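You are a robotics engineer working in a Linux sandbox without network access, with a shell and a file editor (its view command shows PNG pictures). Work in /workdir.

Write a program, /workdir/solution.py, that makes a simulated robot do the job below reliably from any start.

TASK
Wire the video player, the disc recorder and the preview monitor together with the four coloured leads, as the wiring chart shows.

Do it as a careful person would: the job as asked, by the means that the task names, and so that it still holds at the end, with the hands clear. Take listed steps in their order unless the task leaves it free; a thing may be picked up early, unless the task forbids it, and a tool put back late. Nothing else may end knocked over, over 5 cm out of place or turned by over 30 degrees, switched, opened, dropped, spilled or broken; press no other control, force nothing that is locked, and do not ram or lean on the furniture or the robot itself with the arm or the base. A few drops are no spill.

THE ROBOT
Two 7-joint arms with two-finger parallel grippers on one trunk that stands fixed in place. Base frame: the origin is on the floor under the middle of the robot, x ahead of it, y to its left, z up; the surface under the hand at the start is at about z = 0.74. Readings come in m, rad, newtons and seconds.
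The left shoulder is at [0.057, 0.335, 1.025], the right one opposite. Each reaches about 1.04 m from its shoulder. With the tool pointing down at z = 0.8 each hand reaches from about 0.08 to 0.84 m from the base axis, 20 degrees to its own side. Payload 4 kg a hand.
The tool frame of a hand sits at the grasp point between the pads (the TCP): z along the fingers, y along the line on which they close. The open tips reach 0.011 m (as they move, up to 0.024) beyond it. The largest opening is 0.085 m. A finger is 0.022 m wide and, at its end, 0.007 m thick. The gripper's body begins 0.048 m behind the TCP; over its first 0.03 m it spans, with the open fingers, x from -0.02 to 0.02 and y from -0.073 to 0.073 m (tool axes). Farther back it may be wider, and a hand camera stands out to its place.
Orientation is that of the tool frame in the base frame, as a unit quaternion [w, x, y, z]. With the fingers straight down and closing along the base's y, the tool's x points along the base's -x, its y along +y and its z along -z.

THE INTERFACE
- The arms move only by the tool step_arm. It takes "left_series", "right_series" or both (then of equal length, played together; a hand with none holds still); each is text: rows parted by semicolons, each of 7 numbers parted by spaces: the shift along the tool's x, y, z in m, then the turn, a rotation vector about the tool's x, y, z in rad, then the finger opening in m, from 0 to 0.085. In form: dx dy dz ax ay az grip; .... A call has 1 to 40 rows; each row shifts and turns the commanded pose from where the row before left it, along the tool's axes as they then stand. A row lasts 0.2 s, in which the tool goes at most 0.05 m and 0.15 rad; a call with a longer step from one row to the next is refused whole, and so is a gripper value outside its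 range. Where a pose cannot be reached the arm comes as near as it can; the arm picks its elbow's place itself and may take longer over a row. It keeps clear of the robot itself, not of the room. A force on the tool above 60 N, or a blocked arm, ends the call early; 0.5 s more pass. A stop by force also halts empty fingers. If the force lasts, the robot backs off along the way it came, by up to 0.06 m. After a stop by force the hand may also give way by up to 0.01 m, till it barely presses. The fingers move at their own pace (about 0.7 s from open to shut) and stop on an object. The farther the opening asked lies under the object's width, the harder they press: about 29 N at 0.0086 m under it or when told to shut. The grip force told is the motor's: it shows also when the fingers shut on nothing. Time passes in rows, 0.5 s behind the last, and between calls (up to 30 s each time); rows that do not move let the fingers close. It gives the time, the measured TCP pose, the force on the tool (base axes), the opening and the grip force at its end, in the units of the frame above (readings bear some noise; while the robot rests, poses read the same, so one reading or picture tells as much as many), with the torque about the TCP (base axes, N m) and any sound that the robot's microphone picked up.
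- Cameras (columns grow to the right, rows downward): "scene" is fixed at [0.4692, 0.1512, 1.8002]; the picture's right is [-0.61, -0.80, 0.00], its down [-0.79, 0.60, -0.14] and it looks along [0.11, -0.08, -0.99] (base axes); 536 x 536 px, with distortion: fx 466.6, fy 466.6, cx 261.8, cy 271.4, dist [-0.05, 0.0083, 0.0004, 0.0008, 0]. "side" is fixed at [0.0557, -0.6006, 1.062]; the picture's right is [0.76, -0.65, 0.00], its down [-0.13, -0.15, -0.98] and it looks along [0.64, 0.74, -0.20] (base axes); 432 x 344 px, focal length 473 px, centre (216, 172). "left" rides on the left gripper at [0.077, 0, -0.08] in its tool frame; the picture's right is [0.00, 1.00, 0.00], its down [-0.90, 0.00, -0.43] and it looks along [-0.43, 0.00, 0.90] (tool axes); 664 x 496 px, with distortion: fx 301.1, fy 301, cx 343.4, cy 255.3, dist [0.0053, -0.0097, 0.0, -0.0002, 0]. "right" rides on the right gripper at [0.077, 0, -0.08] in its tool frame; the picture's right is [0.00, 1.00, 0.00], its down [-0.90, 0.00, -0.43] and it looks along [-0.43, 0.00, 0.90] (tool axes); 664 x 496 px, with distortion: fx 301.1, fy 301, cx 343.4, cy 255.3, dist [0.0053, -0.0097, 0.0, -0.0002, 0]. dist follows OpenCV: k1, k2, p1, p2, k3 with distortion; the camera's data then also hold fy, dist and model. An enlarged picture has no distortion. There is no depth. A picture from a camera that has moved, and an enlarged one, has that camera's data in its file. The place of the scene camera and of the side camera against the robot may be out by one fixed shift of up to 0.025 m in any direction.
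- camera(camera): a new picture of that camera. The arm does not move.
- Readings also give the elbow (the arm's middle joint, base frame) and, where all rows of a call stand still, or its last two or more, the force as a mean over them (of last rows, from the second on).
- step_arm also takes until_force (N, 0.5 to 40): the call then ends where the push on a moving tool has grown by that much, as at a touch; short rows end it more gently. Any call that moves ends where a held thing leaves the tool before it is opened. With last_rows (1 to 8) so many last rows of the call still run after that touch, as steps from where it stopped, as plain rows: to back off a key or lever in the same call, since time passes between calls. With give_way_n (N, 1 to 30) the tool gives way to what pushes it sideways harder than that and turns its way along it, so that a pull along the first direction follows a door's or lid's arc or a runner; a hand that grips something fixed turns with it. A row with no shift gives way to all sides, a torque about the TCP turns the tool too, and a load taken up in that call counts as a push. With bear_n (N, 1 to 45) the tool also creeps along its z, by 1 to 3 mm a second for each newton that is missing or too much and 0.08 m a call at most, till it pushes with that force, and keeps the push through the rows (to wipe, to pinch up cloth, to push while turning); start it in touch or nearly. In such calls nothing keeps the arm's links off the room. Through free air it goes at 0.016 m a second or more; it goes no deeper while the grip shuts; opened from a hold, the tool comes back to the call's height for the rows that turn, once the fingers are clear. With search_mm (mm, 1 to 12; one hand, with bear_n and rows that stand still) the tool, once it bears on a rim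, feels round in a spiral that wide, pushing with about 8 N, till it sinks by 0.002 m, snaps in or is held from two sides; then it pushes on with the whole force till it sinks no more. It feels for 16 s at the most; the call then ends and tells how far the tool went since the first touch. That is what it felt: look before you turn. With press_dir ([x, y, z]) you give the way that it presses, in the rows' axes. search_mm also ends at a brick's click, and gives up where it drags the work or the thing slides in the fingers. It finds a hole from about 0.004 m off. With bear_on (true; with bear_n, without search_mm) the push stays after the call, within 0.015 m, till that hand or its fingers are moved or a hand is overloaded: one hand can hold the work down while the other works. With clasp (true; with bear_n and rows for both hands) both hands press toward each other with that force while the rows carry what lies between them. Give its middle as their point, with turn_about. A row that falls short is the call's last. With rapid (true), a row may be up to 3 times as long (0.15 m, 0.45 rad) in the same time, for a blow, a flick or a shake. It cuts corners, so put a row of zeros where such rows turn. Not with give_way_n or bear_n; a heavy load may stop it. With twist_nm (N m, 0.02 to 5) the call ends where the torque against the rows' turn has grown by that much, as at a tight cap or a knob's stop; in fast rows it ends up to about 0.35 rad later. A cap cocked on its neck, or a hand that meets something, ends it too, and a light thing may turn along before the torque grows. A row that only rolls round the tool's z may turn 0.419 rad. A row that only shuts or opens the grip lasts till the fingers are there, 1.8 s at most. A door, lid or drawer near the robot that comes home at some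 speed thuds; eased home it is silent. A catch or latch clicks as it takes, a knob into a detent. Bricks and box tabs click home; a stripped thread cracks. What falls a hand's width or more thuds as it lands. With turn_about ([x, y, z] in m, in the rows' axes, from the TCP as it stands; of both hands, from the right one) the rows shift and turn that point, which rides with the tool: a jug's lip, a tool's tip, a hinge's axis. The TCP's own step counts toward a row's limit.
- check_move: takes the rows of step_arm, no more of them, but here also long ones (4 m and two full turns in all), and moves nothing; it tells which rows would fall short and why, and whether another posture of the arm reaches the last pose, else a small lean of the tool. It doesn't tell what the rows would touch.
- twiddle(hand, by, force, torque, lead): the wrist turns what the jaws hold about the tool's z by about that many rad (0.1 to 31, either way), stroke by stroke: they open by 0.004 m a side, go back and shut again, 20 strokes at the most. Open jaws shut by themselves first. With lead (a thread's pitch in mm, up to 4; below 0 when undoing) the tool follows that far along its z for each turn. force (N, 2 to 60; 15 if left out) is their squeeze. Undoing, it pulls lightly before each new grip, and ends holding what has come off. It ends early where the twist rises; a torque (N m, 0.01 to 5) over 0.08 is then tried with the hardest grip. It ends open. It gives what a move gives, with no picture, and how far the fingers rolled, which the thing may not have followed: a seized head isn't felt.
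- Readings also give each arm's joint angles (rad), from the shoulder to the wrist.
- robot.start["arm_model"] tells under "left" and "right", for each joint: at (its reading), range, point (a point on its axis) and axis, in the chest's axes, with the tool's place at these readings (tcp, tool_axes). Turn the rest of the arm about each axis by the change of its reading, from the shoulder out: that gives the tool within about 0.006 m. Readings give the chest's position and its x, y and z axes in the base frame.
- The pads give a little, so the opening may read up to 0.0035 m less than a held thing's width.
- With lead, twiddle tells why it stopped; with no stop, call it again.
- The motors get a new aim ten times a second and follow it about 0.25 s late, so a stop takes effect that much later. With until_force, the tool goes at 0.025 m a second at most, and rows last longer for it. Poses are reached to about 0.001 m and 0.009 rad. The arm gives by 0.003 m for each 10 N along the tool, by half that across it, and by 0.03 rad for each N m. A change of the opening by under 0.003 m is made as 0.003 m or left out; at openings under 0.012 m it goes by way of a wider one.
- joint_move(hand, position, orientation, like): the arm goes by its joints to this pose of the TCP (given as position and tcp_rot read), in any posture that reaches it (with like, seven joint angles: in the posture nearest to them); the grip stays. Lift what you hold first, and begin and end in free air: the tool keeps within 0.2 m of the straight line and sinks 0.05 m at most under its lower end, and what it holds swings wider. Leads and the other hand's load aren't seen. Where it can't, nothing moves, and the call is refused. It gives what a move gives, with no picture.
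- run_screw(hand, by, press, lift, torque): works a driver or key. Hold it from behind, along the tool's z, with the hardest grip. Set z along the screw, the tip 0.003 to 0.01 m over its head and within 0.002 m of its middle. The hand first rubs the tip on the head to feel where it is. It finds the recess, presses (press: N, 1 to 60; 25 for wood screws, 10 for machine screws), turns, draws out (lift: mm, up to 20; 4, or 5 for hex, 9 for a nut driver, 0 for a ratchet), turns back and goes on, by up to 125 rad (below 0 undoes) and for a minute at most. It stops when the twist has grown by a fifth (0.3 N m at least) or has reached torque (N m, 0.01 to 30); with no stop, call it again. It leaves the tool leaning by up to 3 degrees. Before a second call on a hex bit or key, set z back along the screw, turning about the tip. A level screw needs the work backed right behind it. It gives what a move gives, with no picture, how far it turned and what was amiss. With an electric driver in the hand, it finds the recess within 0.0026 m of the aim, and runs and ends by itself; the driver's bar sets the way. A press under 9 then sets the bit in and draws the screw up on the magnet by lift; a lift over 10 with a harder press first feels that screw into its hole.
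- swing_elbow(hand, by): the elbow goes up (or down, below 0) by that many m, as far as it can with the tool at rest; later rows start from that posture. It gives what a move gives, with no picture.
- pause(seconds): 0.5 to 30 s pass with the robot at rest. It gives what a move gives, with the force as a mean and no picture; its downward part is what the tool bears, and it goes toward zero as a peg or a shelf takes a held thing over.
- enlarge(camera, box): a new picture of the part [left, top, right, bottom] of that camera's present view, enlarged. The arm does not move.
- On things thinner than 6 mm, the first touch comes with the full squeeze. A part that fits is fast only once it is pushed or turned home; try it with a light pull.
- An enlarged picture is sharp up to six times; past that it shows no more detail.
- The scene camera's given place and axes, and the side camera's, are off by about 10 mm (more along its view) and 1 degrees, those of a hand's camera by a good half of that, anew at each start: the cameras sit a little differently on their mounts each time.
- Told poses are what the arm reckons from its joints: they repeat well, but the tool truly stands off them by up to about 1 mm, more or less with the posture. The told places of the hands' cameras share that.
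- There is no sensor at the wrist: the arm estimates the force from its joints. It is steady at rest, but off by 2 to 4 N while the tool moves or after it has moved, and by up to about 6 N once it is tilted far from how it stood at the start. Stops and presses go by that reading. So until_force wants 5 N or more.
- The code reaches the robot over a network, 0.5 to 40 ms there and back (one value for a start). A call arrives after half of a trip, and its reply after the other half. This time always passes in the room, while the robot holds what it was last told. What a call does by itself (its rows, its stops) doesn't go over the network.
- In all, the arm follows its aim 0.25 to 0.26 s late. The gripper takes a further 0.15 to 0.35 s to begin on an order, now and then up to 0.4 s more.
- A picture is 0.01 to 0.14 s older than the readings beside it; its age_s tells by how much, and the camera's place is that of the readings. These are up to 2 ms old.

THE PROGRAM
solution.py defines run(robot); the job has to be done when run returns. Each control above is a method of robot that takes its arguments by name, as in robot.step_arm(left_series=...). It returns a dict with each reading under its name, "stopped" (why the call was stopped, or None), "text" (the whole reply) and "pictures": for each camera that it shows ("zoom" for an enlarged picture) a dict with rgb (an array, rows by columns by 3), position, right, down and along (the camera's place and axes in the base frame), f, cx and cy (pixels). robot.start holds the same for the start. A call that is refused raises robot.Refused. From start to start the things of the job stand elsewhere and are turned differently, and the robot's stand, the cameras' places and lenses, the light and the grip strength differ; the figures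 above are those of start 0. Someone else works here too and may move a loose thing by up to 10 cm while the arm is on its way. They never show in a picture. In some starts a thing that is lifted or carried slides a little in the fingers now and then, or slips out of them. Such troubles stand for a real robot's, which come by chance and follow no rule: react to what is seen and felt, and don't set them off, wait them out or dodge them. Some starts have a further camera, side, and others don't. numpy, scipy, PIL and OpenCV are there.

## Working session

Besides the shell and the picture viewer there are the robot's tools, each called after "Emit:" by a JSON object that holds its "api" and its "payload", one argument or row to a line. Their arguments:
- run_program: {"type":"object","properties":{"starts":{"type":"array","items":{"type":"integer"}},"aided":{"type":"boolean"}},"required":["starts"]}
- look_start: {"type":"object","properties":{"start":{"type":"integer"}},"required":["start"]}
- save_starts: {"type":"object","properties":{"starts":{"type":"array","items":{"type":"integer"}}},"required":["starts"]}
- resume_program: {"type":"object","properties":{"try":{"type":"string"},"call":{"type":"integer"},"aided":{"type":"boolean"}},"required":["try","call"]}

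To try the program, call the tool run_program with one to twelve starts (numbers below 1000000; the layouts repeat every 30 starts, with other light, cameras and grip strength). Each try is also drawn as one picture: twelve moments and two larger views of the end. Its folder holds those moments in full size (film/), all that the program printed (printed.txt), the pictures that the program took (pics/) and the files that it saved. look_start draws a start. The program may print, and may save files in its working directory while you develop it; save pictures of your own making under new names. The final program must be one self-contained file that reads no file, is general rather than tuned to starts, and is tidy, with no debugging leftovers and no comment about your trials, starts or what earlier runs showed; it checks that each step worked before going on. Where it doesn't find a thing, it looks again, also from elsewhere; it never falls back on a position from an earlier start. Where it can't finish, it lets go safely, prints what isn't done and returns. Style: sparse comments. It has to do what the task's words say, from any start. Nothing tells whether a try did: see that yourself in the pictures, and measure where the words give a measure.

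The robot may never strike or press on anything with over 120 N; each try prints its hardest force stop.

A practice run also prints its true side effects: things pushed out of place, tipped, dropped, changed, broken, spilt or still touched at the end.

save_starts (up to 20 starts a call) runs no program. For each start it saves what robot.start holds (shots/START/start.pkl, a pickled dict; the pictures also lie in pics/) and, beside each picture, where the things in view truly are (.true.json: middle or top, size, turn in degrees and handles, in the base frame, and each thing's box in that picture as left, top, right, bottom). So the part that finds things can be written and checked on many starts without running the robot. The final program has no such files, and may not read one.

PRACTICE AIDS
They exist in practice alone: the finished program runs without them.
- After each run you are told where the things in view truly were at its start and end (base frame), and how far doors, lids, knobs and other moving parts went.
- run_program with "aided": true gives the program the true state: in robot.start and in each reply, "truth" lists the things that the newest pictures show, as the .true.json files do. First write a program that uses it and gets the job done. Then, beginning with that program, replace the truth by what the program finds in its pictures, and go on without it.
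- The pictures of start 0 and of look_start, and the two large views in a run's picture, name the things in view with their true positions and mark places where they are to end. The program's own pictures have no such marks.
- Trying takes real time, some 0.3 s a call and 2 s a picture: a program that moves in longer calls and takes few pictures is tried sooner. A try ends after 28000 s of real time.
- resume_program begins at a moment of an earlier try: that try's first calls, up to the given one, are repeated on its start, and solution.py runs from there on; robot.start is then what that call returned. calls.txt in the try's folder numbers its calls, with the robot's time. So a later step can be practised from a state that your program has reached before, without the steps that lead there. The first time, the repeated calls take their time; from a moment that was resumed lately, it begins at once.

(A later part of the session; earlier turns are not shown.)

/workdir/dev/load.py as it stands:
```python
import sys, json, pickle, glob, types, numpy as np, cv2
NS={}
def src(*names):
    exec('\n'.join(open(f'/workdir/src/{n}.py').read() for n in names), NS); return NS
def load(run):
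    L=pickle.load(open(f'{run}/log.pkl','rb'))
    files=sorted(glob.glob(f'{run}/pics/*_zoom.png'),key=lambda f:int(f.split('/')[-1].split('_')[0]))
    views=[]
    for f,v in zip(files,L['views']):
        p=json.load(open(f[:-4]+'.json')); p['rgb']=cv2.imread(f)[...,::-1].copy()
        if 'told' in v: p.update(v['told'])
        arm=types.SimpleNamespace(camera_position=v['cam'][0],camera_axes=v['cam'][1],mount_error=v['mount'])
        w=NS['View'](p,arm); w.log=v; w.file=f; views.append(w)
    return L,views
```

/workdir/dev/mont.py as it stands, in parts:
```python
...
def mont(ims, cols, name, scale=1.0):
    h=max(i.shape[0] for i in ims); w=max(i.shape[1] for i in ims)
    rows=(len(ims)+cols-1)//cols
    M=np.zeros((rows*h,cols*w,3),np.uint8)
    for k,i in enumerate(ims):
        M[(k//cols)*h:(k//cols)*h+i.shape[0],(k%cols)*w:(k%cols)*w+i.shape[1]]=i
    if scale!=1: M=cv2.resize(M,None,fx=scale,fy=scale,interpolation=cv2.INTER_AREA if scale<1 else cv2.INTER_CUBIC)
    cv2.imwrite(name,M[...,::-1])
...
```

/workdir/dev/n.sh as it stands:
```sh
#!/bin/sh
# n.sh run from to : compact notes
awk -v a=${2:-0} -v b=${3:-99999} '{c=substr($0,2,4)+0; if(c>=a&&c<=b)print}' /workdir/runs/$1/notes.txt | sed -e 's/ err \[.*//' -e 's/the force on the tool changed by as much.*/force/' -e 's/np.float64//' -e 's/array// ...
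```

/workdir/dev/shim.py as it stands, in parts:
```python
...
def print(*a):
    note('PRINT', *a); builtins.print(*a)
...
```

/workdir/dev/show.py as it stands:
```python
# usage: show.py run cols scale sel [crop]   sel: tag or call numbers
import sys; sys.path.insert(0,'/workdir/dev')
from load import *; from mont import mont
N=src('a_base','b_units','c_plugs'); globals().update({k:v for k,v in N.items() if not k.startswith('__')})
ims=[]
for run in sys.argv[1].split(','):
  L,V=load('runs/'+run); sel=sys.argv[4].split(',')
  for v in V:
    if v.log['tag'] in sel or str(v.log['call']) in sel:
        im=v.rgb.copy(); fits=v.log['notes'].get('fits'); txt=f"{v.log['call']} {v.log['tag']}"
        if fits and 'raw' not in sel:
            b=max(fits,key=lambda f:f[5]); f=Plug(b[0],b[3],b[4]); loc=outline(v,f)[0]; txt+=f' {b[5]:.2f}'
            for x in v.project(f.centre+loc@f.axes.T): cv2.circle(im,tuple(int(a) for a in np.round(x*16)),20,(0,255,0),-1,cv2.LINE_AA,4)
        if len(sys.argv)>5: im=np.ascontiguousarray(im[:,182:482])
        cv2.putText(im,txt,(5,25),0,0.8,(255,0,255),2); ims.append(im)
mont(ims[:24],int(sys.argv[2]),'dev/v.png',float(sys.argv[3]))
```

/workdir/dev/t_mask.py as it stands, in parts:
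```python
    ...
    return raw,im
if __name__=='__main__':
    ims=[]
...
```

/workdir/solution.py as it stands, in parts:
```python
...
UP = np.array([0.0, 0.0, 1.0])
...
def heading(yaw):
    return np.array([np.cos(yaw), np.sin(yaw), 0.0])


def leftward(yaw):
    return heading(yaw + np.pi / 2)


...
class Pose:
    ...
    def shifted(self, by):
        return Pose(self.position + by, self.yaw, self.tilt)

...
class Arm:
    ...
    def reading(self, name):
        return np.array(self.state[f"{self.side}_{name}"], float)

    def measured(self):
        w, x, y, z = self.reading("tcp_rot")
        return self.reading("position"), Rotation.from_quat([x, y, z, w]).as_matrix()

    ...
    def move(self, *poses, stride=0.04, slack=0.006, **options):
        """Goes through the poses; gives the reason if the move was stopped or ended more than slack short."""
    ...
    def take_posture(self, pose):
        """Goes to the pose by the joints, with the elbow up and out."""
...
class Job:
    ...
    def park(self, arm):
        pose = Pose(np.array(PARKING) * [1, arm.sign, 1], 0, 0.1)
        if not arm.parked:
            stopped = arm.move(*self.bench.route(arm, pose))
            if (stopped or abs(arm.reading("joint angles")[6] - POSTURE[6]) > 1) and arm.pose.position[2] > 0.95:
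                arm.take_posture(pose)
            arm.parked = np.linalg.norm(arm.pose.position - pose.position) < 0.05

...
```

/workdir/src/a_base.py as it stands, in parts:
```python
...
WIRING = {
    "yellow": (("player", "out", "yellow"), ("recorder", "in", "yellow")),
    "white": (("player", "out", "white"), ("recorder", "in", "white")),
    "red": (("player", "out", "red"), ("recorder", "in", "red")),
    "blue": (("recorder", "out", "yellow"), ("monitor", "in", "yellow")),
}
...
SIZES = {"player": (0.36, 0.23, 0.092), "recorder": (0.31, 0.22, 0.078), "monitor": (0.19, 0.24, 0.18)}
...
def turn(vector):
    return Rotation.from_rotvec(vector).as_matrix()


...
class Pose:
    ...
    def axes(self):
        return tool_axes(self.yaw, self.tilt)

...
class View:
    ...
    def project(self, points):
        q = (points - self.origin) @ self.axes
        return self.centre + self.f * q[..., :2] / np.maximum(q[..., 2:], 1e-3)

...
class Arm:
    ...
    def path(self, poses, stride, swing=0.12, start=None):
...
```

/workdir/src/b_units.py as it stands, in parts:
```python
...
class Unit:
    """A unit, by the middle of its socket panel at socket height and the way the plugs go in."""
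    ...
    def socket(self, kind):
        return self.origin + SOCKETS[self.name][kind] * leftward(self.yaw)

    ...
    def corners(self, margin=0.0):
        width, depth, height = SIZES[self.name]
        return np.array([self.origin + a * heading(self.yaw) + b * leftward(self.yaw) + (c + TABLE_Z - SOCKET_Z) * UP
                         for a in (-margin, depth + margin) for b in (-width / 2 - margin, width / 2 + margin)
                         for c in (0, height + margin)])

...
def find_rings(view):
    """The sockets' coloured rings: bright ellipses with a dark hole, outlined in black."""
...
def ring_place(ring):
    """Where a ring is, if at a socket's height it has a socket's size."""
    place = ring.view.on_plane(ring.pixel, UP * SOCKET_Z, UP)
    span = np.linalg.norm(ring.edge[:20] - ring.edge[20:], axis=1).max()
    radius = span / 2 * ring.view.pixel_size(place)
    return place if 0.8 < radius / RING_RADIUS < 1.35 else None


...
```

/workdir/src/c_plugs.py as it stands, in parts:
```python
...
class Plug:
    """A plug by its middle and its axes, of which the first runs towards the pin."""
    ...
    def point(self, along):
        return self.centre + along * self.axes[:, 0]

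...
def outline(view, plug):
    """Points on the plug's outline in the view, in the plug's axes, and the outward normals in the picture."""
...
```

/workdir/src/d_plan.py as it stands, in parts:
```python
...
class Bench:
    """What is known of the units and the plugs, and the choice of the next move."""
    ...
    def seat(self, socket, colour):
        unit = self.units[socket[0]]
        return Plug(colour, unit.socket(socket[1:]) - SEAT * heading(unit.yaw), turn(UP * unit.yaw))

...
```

View /workdir/dev/v.png

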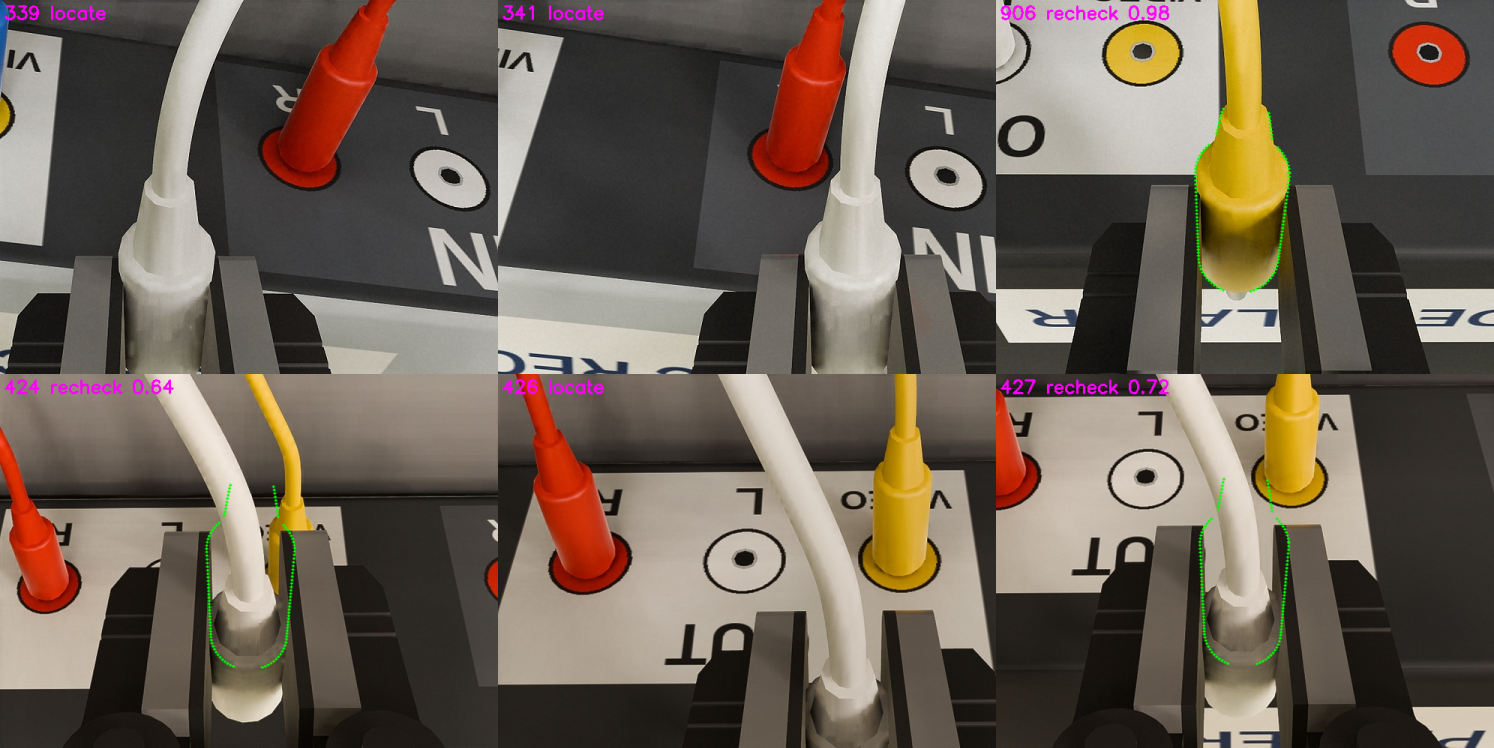

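```bash
cd /workdir && dev/n.sh 015_start6 1040 1161 150 | grep -vE "check|survey" | sed -e 's/z 7.*//' | cut -c1-130| head -34; cat > dev/t_held.py <<'EOF'
import sys; sys.path.insert(0,'/workdir/dev')
from load import *
rows=[]
for run in sys.argv[1:]:
    L=pickle.load(open(f'{run}/log.pkl','rb'))['views']
    for i,v in enumerate(L):
        if v['tag']=='recheck' and L[i-1]['tag']=='sight_plug' and v['truth']:
            f=max(v['notes']['fits'],key=lambda f:f[5])
            T=min([t for t in v['truth'] if 'plug' in t['name']],key=lambda t:np.linalg.norm(f[3]-t['centre']))
            rows.append((round(f[5],2),f[0][0],run[-9:],v['call'],np.round((f[3]-T['centre'])@f[4]*1e3,0).tolist()))
rows.sort(); print(len(rows)); [print(*r) for r in rows[:12]]
EOF
python dev/t_held.py runs/015_*
```

```text
[1042 1204s] gap player out white 0.6 q 0.92/1
[1045 1206s] gap player out red 2.6 q 1.00/1
[1061 1224s] push 12.7/0 12.8/4 12.8/7 13.5/8 14.3/11 14.3/15 15.0/16 15.9/18 18.2/18 20.6/18 side [-1.6 -1. ] NO SNAP
[1062 1224s] gap player out red 1.5 q 1.00/1
[1065 1226s] gap recorder in yellow None q 0.17/9
[1068 1227s] gap recorder in white 1.2 q 1.00/1
[1071 1228s] gap recorder in red 1.3 q 1.00/1
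[1074 1230s] gap recorder out yellow 0.3 q 1.00/1
[1078 1237s] gap monitor in yellow 0.1 q 1.00/1
[1088 1247s] unit player 3 rings; moved [ 2.5 -0.6 0.3] 0.6 
[1091 1250s] unit recorder 3 rings; moved [-0.1 -0.2 -0.1] -0.0 
[1094 1252s] unit monitor 1 rings; moved [-0.6 0.3 -0.2] 0.0 
[1097 1256s] gap player out yellow 0.3 q 1.00/1
[1100 1257s] gap player out white 0.5 q 0.91/1
[1103 1258s] gap player out red 1.4 q 1.00/1
[1106 1260s] gap recorder in yellow None q 0.20/9
[1109 1261s] gap recorder in white 1.2 q 1.00/1
[1112 1262s] gap recorder in red 1.3 q 1.00/1
[1115 1264s] gap recorder out yellow 0.3 q 1.00/1
[1119 1271s] gap monitor in yellow 0.2 q 1.00/1
[1129 1281s] unit player 3 rings; moved [-0. 0. 0.1] -0.0 
[1132 1284s] unit recorder 3 rings; moved [-0. 0.2 0.2] 0.0 
[1135 1286s] unit monitor 1 rings; moved [ 0.1 -0.2 -0.1] -0.0 
[1138 1290s] gap player out yellow 0.4 q 1.00/1
[1141 1291s] gap player out white 0.6 q 0.92/1
[1144 1292s] gap player out red 1.4 q 1.00/1
[1147 1294s] gap recorder in yellow None q 0.21/9
[1150 1295s] gap recorder in white 1.2 q 1.00/1
[1153 1297s] gap recorder in red 1.3 q 1.00/1
[1156 1298s] gap recorder out yellow 0.2 q 1.00/1
[1160 1305s] gap monitor in yellow 0.3 q 1.00/1
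[1161 1308s] END seated 7 real 795s
71
0.49 w 15_start3 420 [-6.0, -0.0, -10.0]
0.54 b 15_start2 285 [-2.0, 2.0, -0.0]
0.56 w 15_start6 839 [0.0, -0.0, -2.0]
0.6 b 15_start5 99 [-0.0, 2.0, 0.0]
0.61 r 15_start2 189 [-0.0, 1.0, -2.0]
0.66 b 15_start3 246 [-2.0, 0.0, -2.0]
0.66 y 15_start5 287 [0.0, 2.0, -2.0]
0.67 w 15_start3 458 [0.0, -0.0, -1.0]
0.68 r 15_start5 137 [-1.0, 3.0, -1.0]
0.68 w 15_start5 205 [-1.0, 2.0, -1.0]
0.68 y 15_start3 99 [-0.0, 0.0, -1.0]
0.69 b 5_start18 118 [1.0, 1.0, -0.0]
```

```bash
cd /workdir && python - <<'EOF'
import pickle,numpy as np
L=pickle.load(open('runs/015_start6/log.pkl','rb'))['views']
last={}
for v in L:
    for t in v['truth']:
        if t['name'] in('video player','disc recorder'):
            k=(tuple(t['centre']),t['yaw'])
            if last.get(t['name'])!=k: print(v['call'],t['name'],k, {n:round(np.degrees(u[1]),1) for n,u in v['units'].items()})
            last[t['name']]=k
import json,glob
for f in glob.glob('shots/6/pics/*.true.json'): print(f[-20:],[(t['name'],t['centre'],t.get('yaw')) for t in json.load(open(f))['things'] if t['name'] in('video player','disc recorder')])
EOF
python - <<'EOF'
import sys; sys.path.insert(0,'/workdir/dev')
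from load import *
N=src('a_base','b_units','c_plugs'); globals().update({k:v for k,v in N.items() if not k.startswith('__')})
L,V=load('/workdir/runs/015_start6')
for v in V:
    if v.log['call'] in (339,341): print([(r.kind,r.pixel.round(),ring_place(r)) for r in find_rings(v)], Unit('recorder',*v.log['units']['recorder']).socket(('in','white')))
EOF
```

```text
4 video player ((0.743, 0.233, 0.786), -92.0) {}
16 disc recorder ((0.77, -0.125, 0.779), -90.0) {'monitor': np.float64(-27.5), 'recorder': np.float64(0.1), 'player': np.float64(-1.9)}
319 video player ((0.72, 0.249, 0.786), -101.0) {'monitor': np.float64(-27.5), 'recorder': np.float64(0.2), 'player': np.float64(-2.0)}
322 disc recorder ((0.747, -0.1, 0.779), -102.0) {'monitor': np.float64(-27.5), 'recorder': np.float64(0.2), 'player': np.float64(-2.0)}
581 video player ((0.721, 0.249, 0.786), -101.0) {'monitor': np.float64(-27.6), 'recorder': np.float64(-11.7), 'player': np.float64(-11.3)}
905 disc recorder ((0.746, -0.099, 0.779), -102.0) {'monitor': np.float64(-27.6), 'recorder': np.float64(-11.7), 'player': np.float64(-11.3)}
1062 video player ((0.723, 0.248, 0.786), -101.0) {'monitor': np.float64(-27.6), 'recorder': np.float64(-11.8), 'player': np.float64(-11.3)}
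s/000_side.true.json [('video player', [0.743, 0.233, 0.786], -92.0), ('disc recorder', [0.77, -0.125, 0.779], -90.0)]
/000_scene.true.json [('video player', [0.743, 0.233, 0.786], -92.0), ('disc recorder', [0.77, -0.125, 0.779], -90.0)]
/000_right.true.json [('video player', [0.743, 0.233, 0.786], -92.0), ('disc recorder', [0.77, -0.125, 0.779], -90.0)]
s/000_left.true.json [('video player', [0.743, 0.233, 0.786], -92.0), ('disc recorder', [0.77, -0.125, 0.779], -90.0)]
[(('in', 'white'), array([599., 238.]), array([0.65769826, 0.01011648, 0.78      ]))] [ 0.66116479 -0.0357513   0.77923729]
[(('in', 'white'), array([597., 238.]), array([0.65763342, 0.01037745, 0.78      ]))] [ 0.66116479 -0.0357513   0.77923729]
```

```bash
cd /workdir && dev/n.sh 015_start6 306 312; sed -n '307,319p' runs/015_start6/calls.txt | tr '\n' ';'; python dev/show.py 015_start6 3 0.8 301,305,308,319,322,325,328,raw
```

```text
[306 324s] MOVE left yellow [0.51 0.06] -10.0 tilt 22.0 -> ('player', 'out', 'yellow') cost 4.07
[311 331s] picked c [-1.9 0. 23.6] tilt 22.1 yaw -0.0 w 12.4 F 25.8 [-0. -2. 1.] q 1.00/2
[312 333s] PRINT Trying again: the left hand was stopped: fell short
307 326.9 s step_arm;308 326.9 s enlarge;309 328.1 s step_arm;310 329.6 s step_arm;311 330.7 s step_arm;312 332.8 s step_arm;313 333.5 s step_arm;314 337.5 s step_arm;315 338.6 s step_arm;316 339.9 s step_arm;317 339.9 s check_move;318 342.0 s step_arm;319 342.0 s enlarge;
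```

View /workdir/dev/v.png

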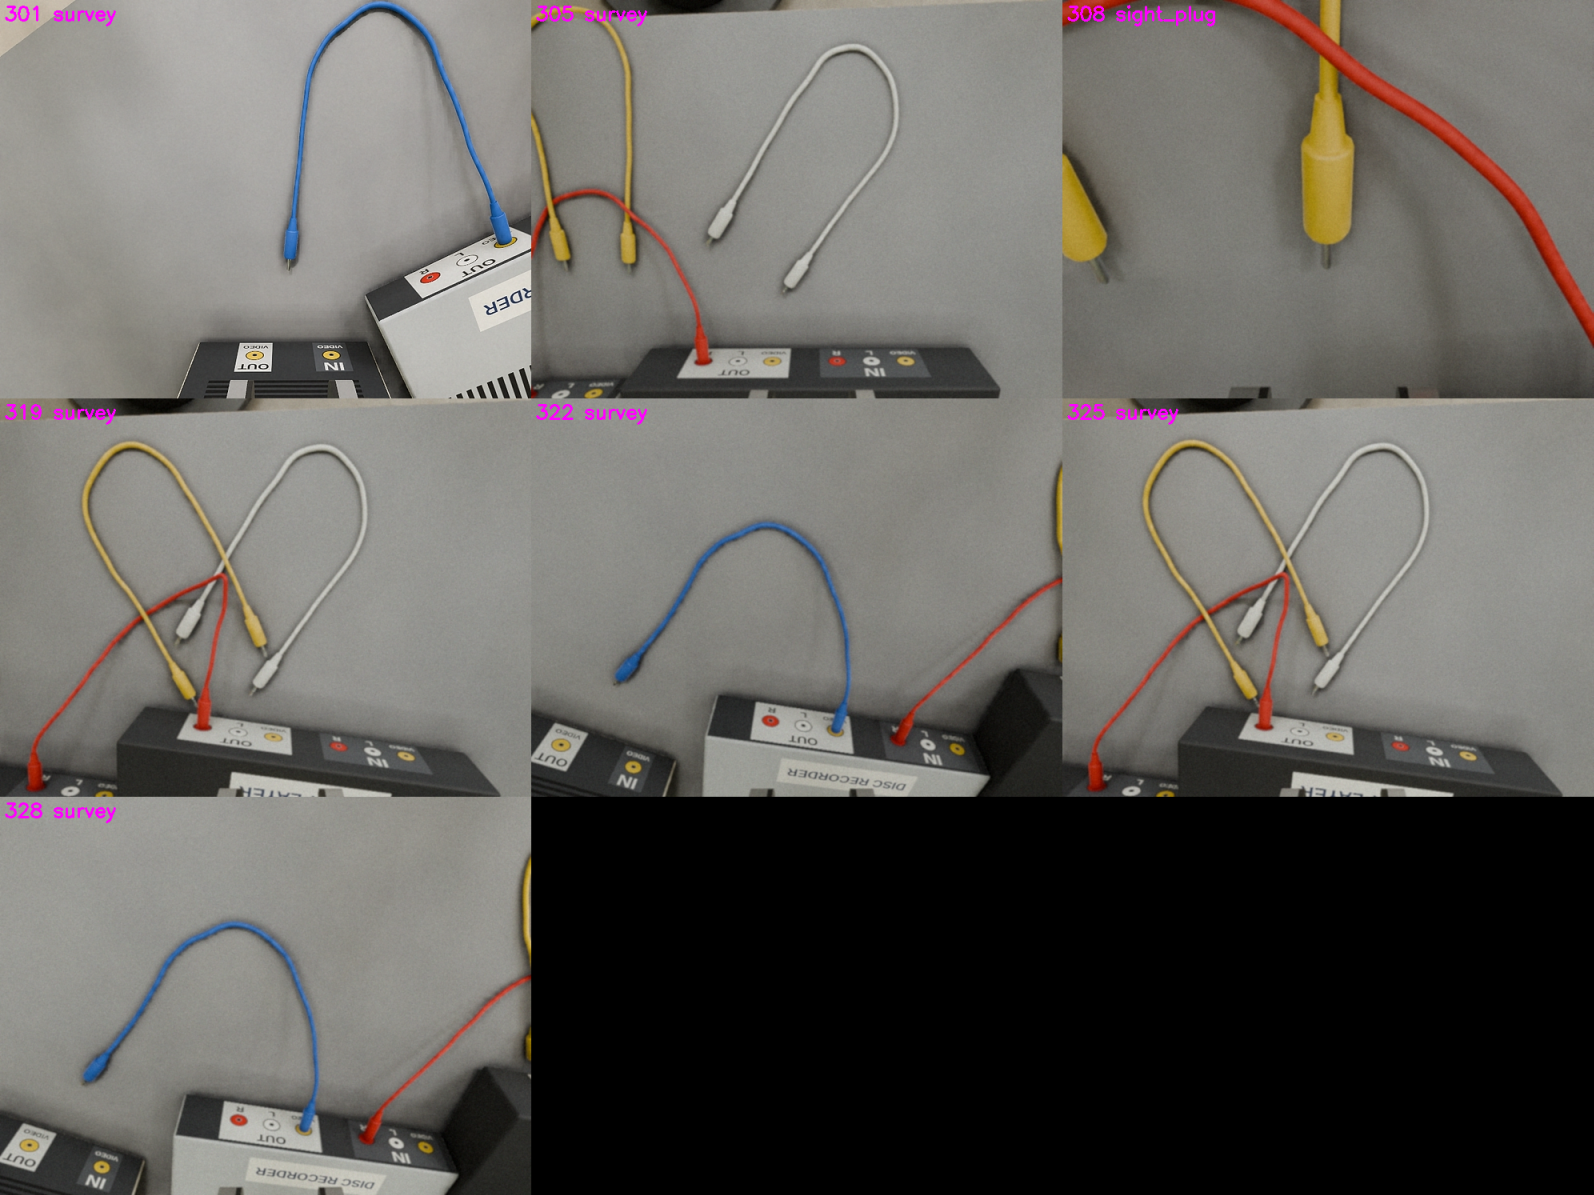

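```bash
cd /workdir && cat src/[a-e]_*.py > solution.py && cat >> solution.py <<'EOF'

def run(robot):
    np.set_printoptions(suppress=True,precision=1,linewidth=200)
    job=Job(robot); L,R=job.arms
    job.park(L); job.park(R); R.take_posture(R.pose)
    P=lambda x,y,z,yaw,t: Pose(np.array([x,y,z]),np.radians(yaw),np.radians(t))
    for p in (P(0.62,-0.29,0.86,-28,28),P(0.55,0.1,0.86,0,22),P(0.45,-0.3,0.86,-50,22)):
        R.move(p); print('pose',R.reading('joint angles'))
        for name,d in (('x',heading(p.yaw)),('y',leftward(p.yaw)),('z',UP)):
            out=[]
            for f in (6,8,10,12):
                R.move(p.shifted(0.01*d)); R.move(p.shifted(-0.01*d),stride=0.005); f0=R.reading('ft_force')
                s=R.move(p.shifted(0.01*d),stride=0.002,until_force=f)
                out.append(f"{f}:{'STOP' if s else 'ok'} at {(R.measured()[0]-p.position)@d*1e3:.0f} dF {(R.reading('ft_force')-f0)@d:.1f}")
                if s: last=s
                if not s: break
            print(name,out)
    R.move(P(0.5,-0.3,0.86,-30,22))
    for f in (8,12):
      for goal in (P(0.55,0.05,0.86,30,0),P(0.5,-0.3,0.86,-30,22)):
        t=R.state['clock']; print(f,R.move(goal,until_force=f),R.state['clock']-t,R.reading('ft_force')); R.move(goal)
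EOF
```

```text
(no output)
```

Emit:
{"api": "run_program", "payload": {
  "starts": [6],
  "aided": true
}}

```text
start 6: the program ran to its end; ended at 123 s after 45 calls; force stops 0; side effects: none; picture: runs/018_start6/film.png
truly, at the start (base frame, m): white phono lead middle [0.421, 0.26, 0.743]; white phono plug middle [0.544, 0.224, 0.746], turned -127.0 degrees; white phono plug middle [0.49, 0.152, 0.746], turned -127.0 degrees; yellow phono lead middle [0.385, 0.036, 0.744]; yellow phono plug middle [0.512, 0.057, 0.746], turned -101.0 degrees; yellow phono plug middle [0.495, -0.032, 0.746], turned -101.0 degrees; red phono lead middle [0.482, -0.035, 0.743]; red phono plug middle [0.608, -0.014, 0.746], turned -101.0 degrees; red phono plug middle [0.591, -0.102, 0.746], turned -101.0 degrees; blue phono lead middle [0.411, -0.348, 0.743]; blue phono plug middle [0.498, -0.255, 0.746], turned -64.0 degrees; blue phono plug middle [0.538, -0.335, 0.746], turned -64.0 degrees; video player middle [0.743, 0.233, 0.786], turned -92.0 degrees; disc recorder middle [0.77, -0.125, 0.779], turned -90.0 degrees; preview monitor middle [0.777, -0.436, 0.83], turned -118.0 degrees
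truly, at the end (base frame, m): white phono lead middle [0.421, 0.26, 0.743]; white phono plug middle [0.544, 0.224, 0.746], turned -127.0 degrees; white phono plug middle [0.49, 0.152, 0.746], turned -127.0 degrees; yellow phono lead middle [0.385, 0.036, 0.744]; yellow phono plug middle [0.512, 0.057, 0.746], turned -101.0 degrees; yellow phono plug middle [0.495, -0.032, 0.746], turned -101.0 degrees; red phono lead middle [0.482, -0.035, 0.743]; red phono plug middle [0.608, -0.014, 0.746], turned -101.0 degrees; red phono plug middle [0.591, -0.102, 0.746], turned -101.0 degrees; blue phono lead middle [0.411, -0.348, 0.743]; blue phono plug middle [0.498, -0.255, 0.746], turned -64.0 degrees; blue phono plug middle [0.538, -0.335, 0.746], turned -64.0 degrees; preview monitor middle [0.777, -0.436, 0.83], turned -118.0 degrees; disc recorder middle [0.77, -0.125, 0.779], turned -90.0 degrees
pose [-0.3  0.8 -0.9  1.8  1.4  0.9  1.4]
x ['6:ok at 11 dF -3.0']
y ['6:ok at 10 dF -1.3']
z ['6:ok at 11 dF -1.8']
pose [ 0.4  1.  -1.   1.3  1.3  1.2  1.6]
x ['6:STOP at -0 dF -3.0', '8:ok at 11 dF -3.9']
y ['6:ok at 10 dF -2.7']
z ['6:ok at 11 dF -3.5']
pose [-0.3  0.6 -0.9  2.1  1.1  0.9  0.9]
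x ['6:ok at 11 dF -3.9']
y ['6:ok at 10 dF -3.7']
z ['6:ok at 14 dF -4.7']
8 None 14.600000000000009 [-0.7 -1.7 -1.2]
8 None 14.600000000000009 [-1.   0.7  1.6]
12 None 14.599999999999994 [0.7 0.4 0.3]
12 None 14.599999999999994 [0.3 0.6 0.9]
```

```bash
cd /workdir && cat > dev/t_lay.py <<'EOF'
import sys; sys.path.insert(0,'/workdir/dev')
from load import *; from mont import mont
N=src('a_base','b_units','c_plugs','d_plan'); globals().update({k:v for k,v in N.items() if not k.startswith('__')})
COL={'yellow':(255,220,0),'white':(255,255,255),'red':(255,60,60),'blue':(60,140,255)}
NAMES={'player':'video player','recorder':'disc recorder','monitor':'preview monitor'}
def layout(n):
    T={}
    for f in glob.glob(f'/workdir/shots/{n}/pics/*.true.json'):
        for t in json.load(open(f))['things']: T[(t['name'],tuple(t['centre']))]=t
    units={}
    for k,v in NAMES.items():
        for t in T.values():
            if t['name']==v:
                yaw=np.radians(t['yaw']+90); o=np.array(t['centre'])-heading(yaw)*SIZES[k][1]/2; o[2]=0.78; units[k]=Unit(k,o,yaw)
    plugs=[Plug(t['name'].split()[0],np.array(t['centre']),turn(UP*np.radians(t['yaw']+90))) for t in T.values() if 'plug' in t['name']]
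    return units,plugs
if __name__=='__main__':
  ims=[]
  for n in range(30):
    units,plugs=layout(n); im=np.full((150,400,3),70,np.uint8)
    if 'recorder' in units:
        r=units['recorder']; P=lambda p:(((p-r.origin)@turn(UP*r.yaw))[...,1::-1]*-430+[220,22]).astype(np.int32)
        for u in units.values(): cv2.fillConvexPoly(im,cv2.convexHull(P(u.corners())),(20,20,20))
        b=Bench([]); b.units=units
        def curve(a,c,k):
            t=np.linspace(0,1,30)[:,None]; A,B=a.point(-0.027),c.point(-0.027); return (1-t)**3*A+3*t*(1-t)**2*a.point(-0.027-k)+3*t*t*(1-t)*c.point(-0.027-k)+t**3*B
        for c in COL:
            if all(s[0] in units for s in WIRING[c]): cv2.polylines(im,[P(curve(*[b.seat(s,c) for s in WIRING[c]],0.15))],0,tuple(int(v*.55) for v in COL[c]),1,cv2.LINE_AA)
            ps=[p for p in plugs if p.colour==c]
            if len(ps)==2: cv2.polylines(im,[P(curve(*ps,0.21))],0,COL[c],1,cv2.LINE_AA)
            for p in ps: cv2.polylines(im,[P(p.point(np.array([[-0.015],[0.013]])))],0,COL[c],4,cv2.LINE_AA)
    cv2.putText(im,str(n),(3,145),0,0.6,(255,0,255),2); im[0]=im[:,0]=0; ims.append(im)
  mont(ims,4,'dev/v.png',1)
EOF
python dev/t_lay.py
```

```text
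(no output)
```

View /workdir/dev/v.png

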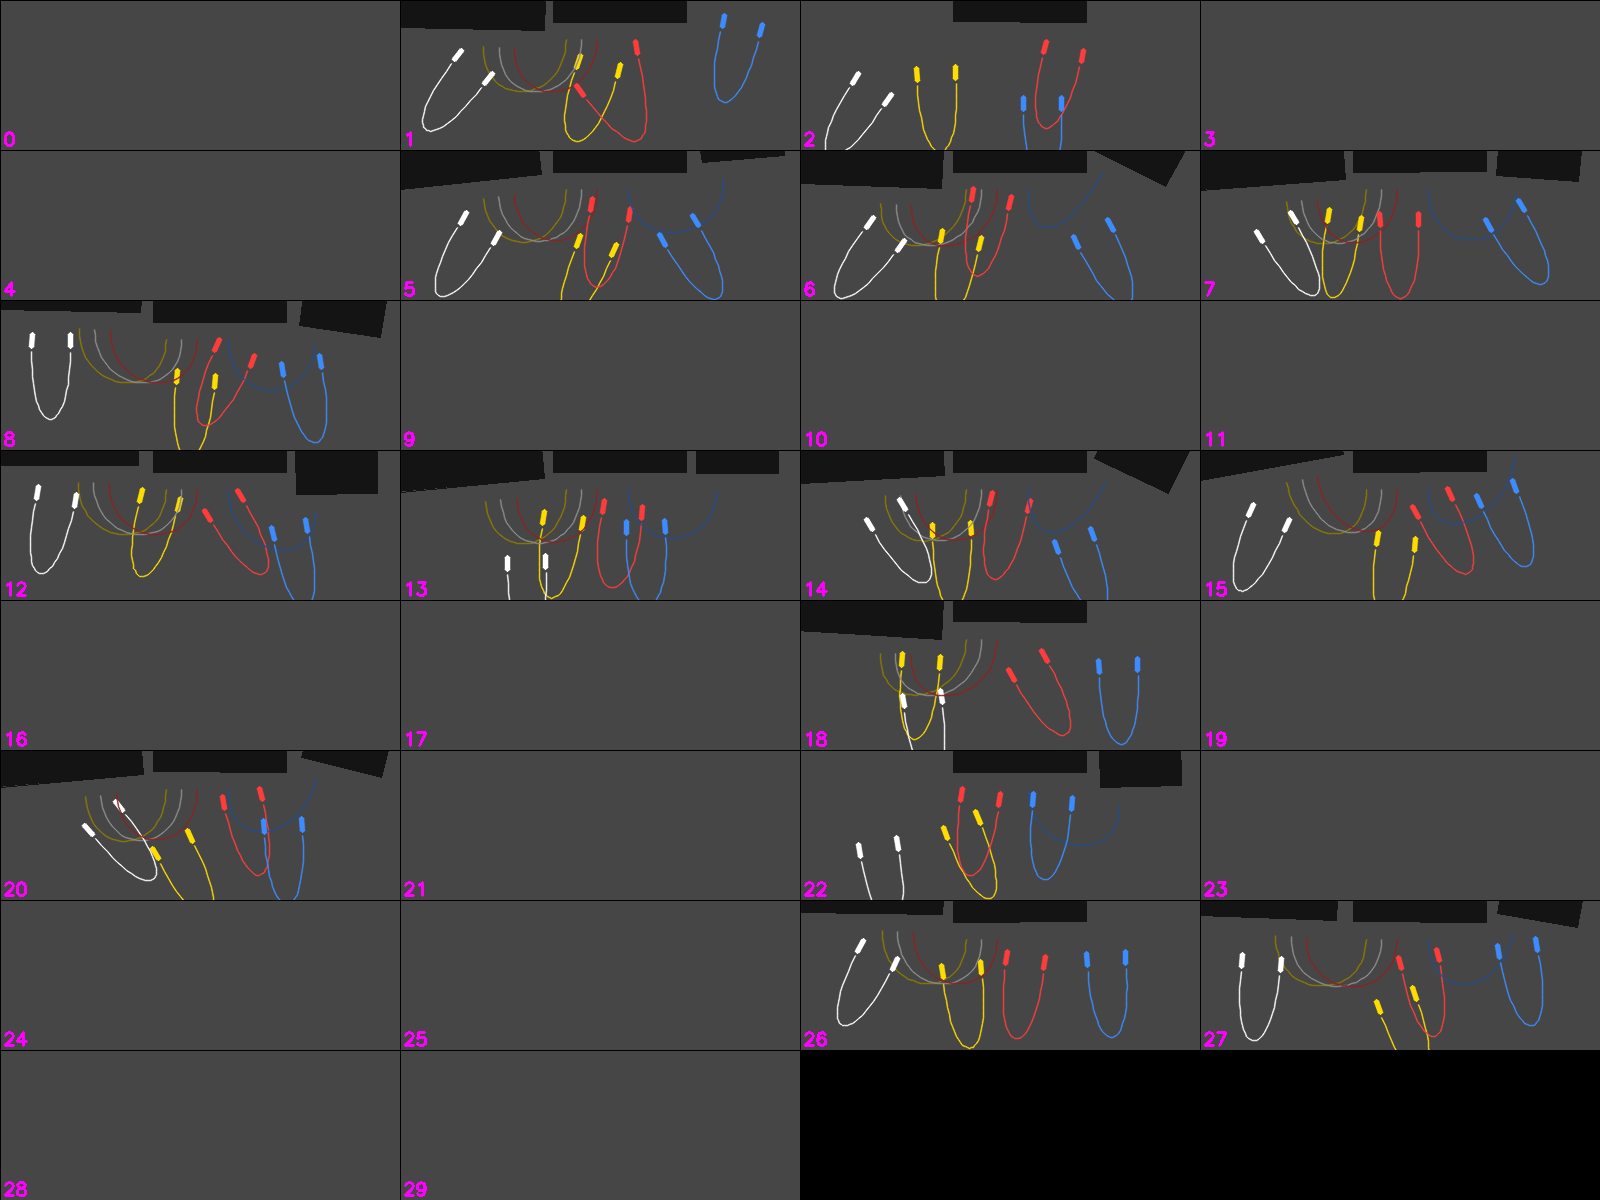

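```bash
cd /workdir && dev/n.sh 015_start0 | grep -E "MOVE|PRINT|survey" | cut -c1-170 | sed -n 1,22p; python - <<'EOF'
import sys; sys.path.insert(0,'/workdir/dev')
from load import *; from mont import mont
N=src('a_base','b_units','c_plugs'); globals().update({k:v for k,v in N.items() if not k.startswith('__')})
ims=[]
L,V=load('runs/015_start0'); bad=[int(l[1:5].split()[0]) for l in open('runs/015_start0/notes.txt') if 'PRINT' in l]
for v in V:
    if v.log['call'] in bad: im=v.rgb.copy(); print(v.log['call'],[round(f[5],2) for f in v.log['notes']['fits']]); ims.append(im)
L,V=load('runs/015_start2'); ims+=[v.rgb for v in V if v.log['tag']=='sight_seat'][-2:]
mont(ims,4,'dev/v.png',0.6)
from skimage.morphology import skeletonize
EOF
```

```text
[ 59 68s] survey 3 views: y(0.52,0.02,10,c1.8) y(0.51,0.11,5,c2.0) w(0.55,0.40,0,c0.0) w(0.55,0.31,0,c0.0) r(0.61,0.17,35,c0.0) r(0.67,0.10,35,c0.0) b(0.63,-0.25,-15,c0.0
[ 60 68s] MOVE left red [0.67 0.1 ] 35.0 tilt 22.0 -> ('recorder', 'in', 'red') cost 3.09
[ 88 98s] survey 1 views: r(0.62,0.17,35,c0.0)
[ 89 98s] MOVE left red [0.62 0.17] 35.0 tilt 22.0 -> ('player', 'out', 'red') cost 0.15
[120 130s] survey 2 views: y(0.51,0.11,10,c0.0) y(0.50,0.04,20,c0.0) w(0.55,0.40,0,c0.0) w(0.55,0.31,0,c0.0) b(0.65,-0.16,-15,c0.0) b(0.63,-0.25,-15,c0.0)
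[122 132s] MOVE right blue [ 0.65 -0.16] -15.0 tilt 22.0 -> ('recorder', 'out', 'yellow') cost 3.22
[149 163s] survey 1 views: b(0.60,-0.21,-50,c0.0)
[150 163s] MOVE right blue [ 0.6 -0.21] -50.0 tilt 28.0 -> ('monitor', 'in', 'yellow') cost 0.20
[185 201s] survey 3 views: y(0.50,0.04,20,c0.0) y(0.51,0.11,10,c0.0) w(0.55,0.40,0,c0.0) w(0.55,0.31,0,c0.0)
[186 201s] MOVE left white [0.55 0.31] 0.0 tilt 22.0 -> ('recorder', 'in', 'white') cost 3.29
[214 230s] survey 1 views: w(0.54,0.34,70,c0.0)
[215 230s] MOVE left white [0.54 0.34] 70.0 tilt 22.0 -> ('player', 'out', 'white') cost 0.18
[245 263s] survey 2 views: y(0.51,0.11,10,c0.0) y(0.51,0.04,20,c0.0)
[246 263s] MOVE left yellow [0.51 0.11] 10.0 tilt 22.0 -> ('player', 'out', 'yellow') cost 3.32
[285 303s] survey 5 views: y(0.36,-0.27,10,c0.0)
[287 307s] MOVE left yellow [ 0.36 -0.27] 10.0 tilt 28.0 -> ('recorder', 'in', 'yellow') cost 0.61
[289 313s] PRINT Trying again: the yellow plug is not where it was
[304 334s] survey 5 views: y(0.35,-0.37,0,c2.0)
[319 354s] survey 5 views: y(0.35,-0.37,0,c2.0)
[320 354s] MOVE left yellow [ 0.35 -0.37] 0.0 tilt 28.0 -> ('recorder', 'in', 'yellow') cost 7.68
[322 358s] PRINT Trying again: the yellow plug is not where it was
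[329 369s] survey 2 views: y(0.50,0.09,-75,c0.0)
289 [np.float64(0.02)]
322 [np.float64(0.0)]Traceback (most recent call last):
  File "<stdin>", line 10, in <module>
ModuleNotFoundError: No module named 'skimage'
```

View /workdir/dev/v.png

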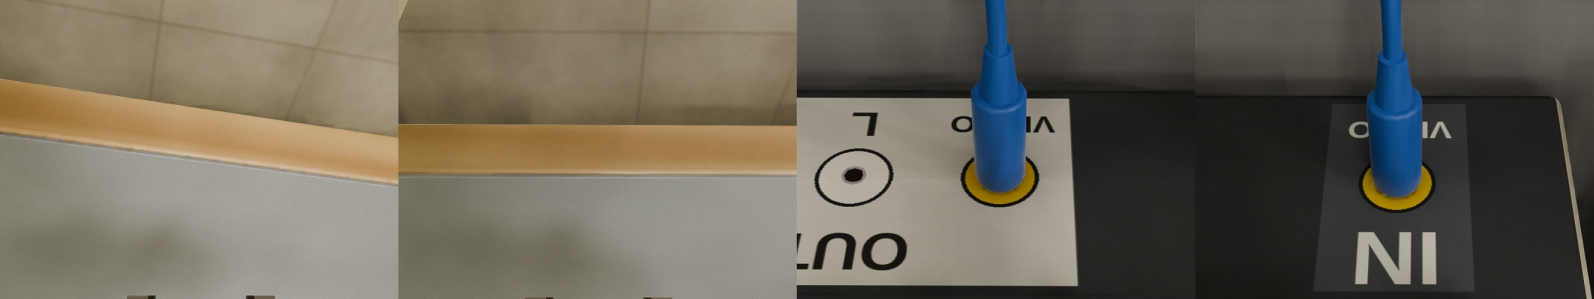

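```bash
cd /workdir && python - <<'EOF'
import sys; sys.path.insert(0,'/workdir/dev')
from load import *; from mont import mont
N=src('a_base','b_units','c_plugs'); globals().update({k:v for k,v in N.items() if not k.startswith('__')})
ims=[]
for run,calls in (('2',(285,189)),('5',(99,287,137)),('6',(839,)),('3',(420,246,458,99))):
    L,V=load('runs/015_start'+run)
    for v in V:
        if v.log['call'] in calls:
            im=v.rgb.copy(); b=max(v.log['notes']['fits'],key=lambda f:f[5]); f=Plug(b[0],b[3],b[4]); loc=outline(v,f)[0]
            for x in v.project(f.centre+loc@f.axes.T)[::2]: cv2.circle(im,tuple(int(a) for a in np.round(x*16)),14,(0,255,0),-1,cv2.LINE_AA,4)
            im=np.ascontiguousarray(im[90:460,200:464]); cv2.putText(im,f"{run}:{v.log['call']} {b[5]:.2f}",(5,25),0,0.7,(255,0,255),2); ims.append(im)
mont(ims,5,'dev/v.png',1.15)
EOF
```

```text
(no output)
```

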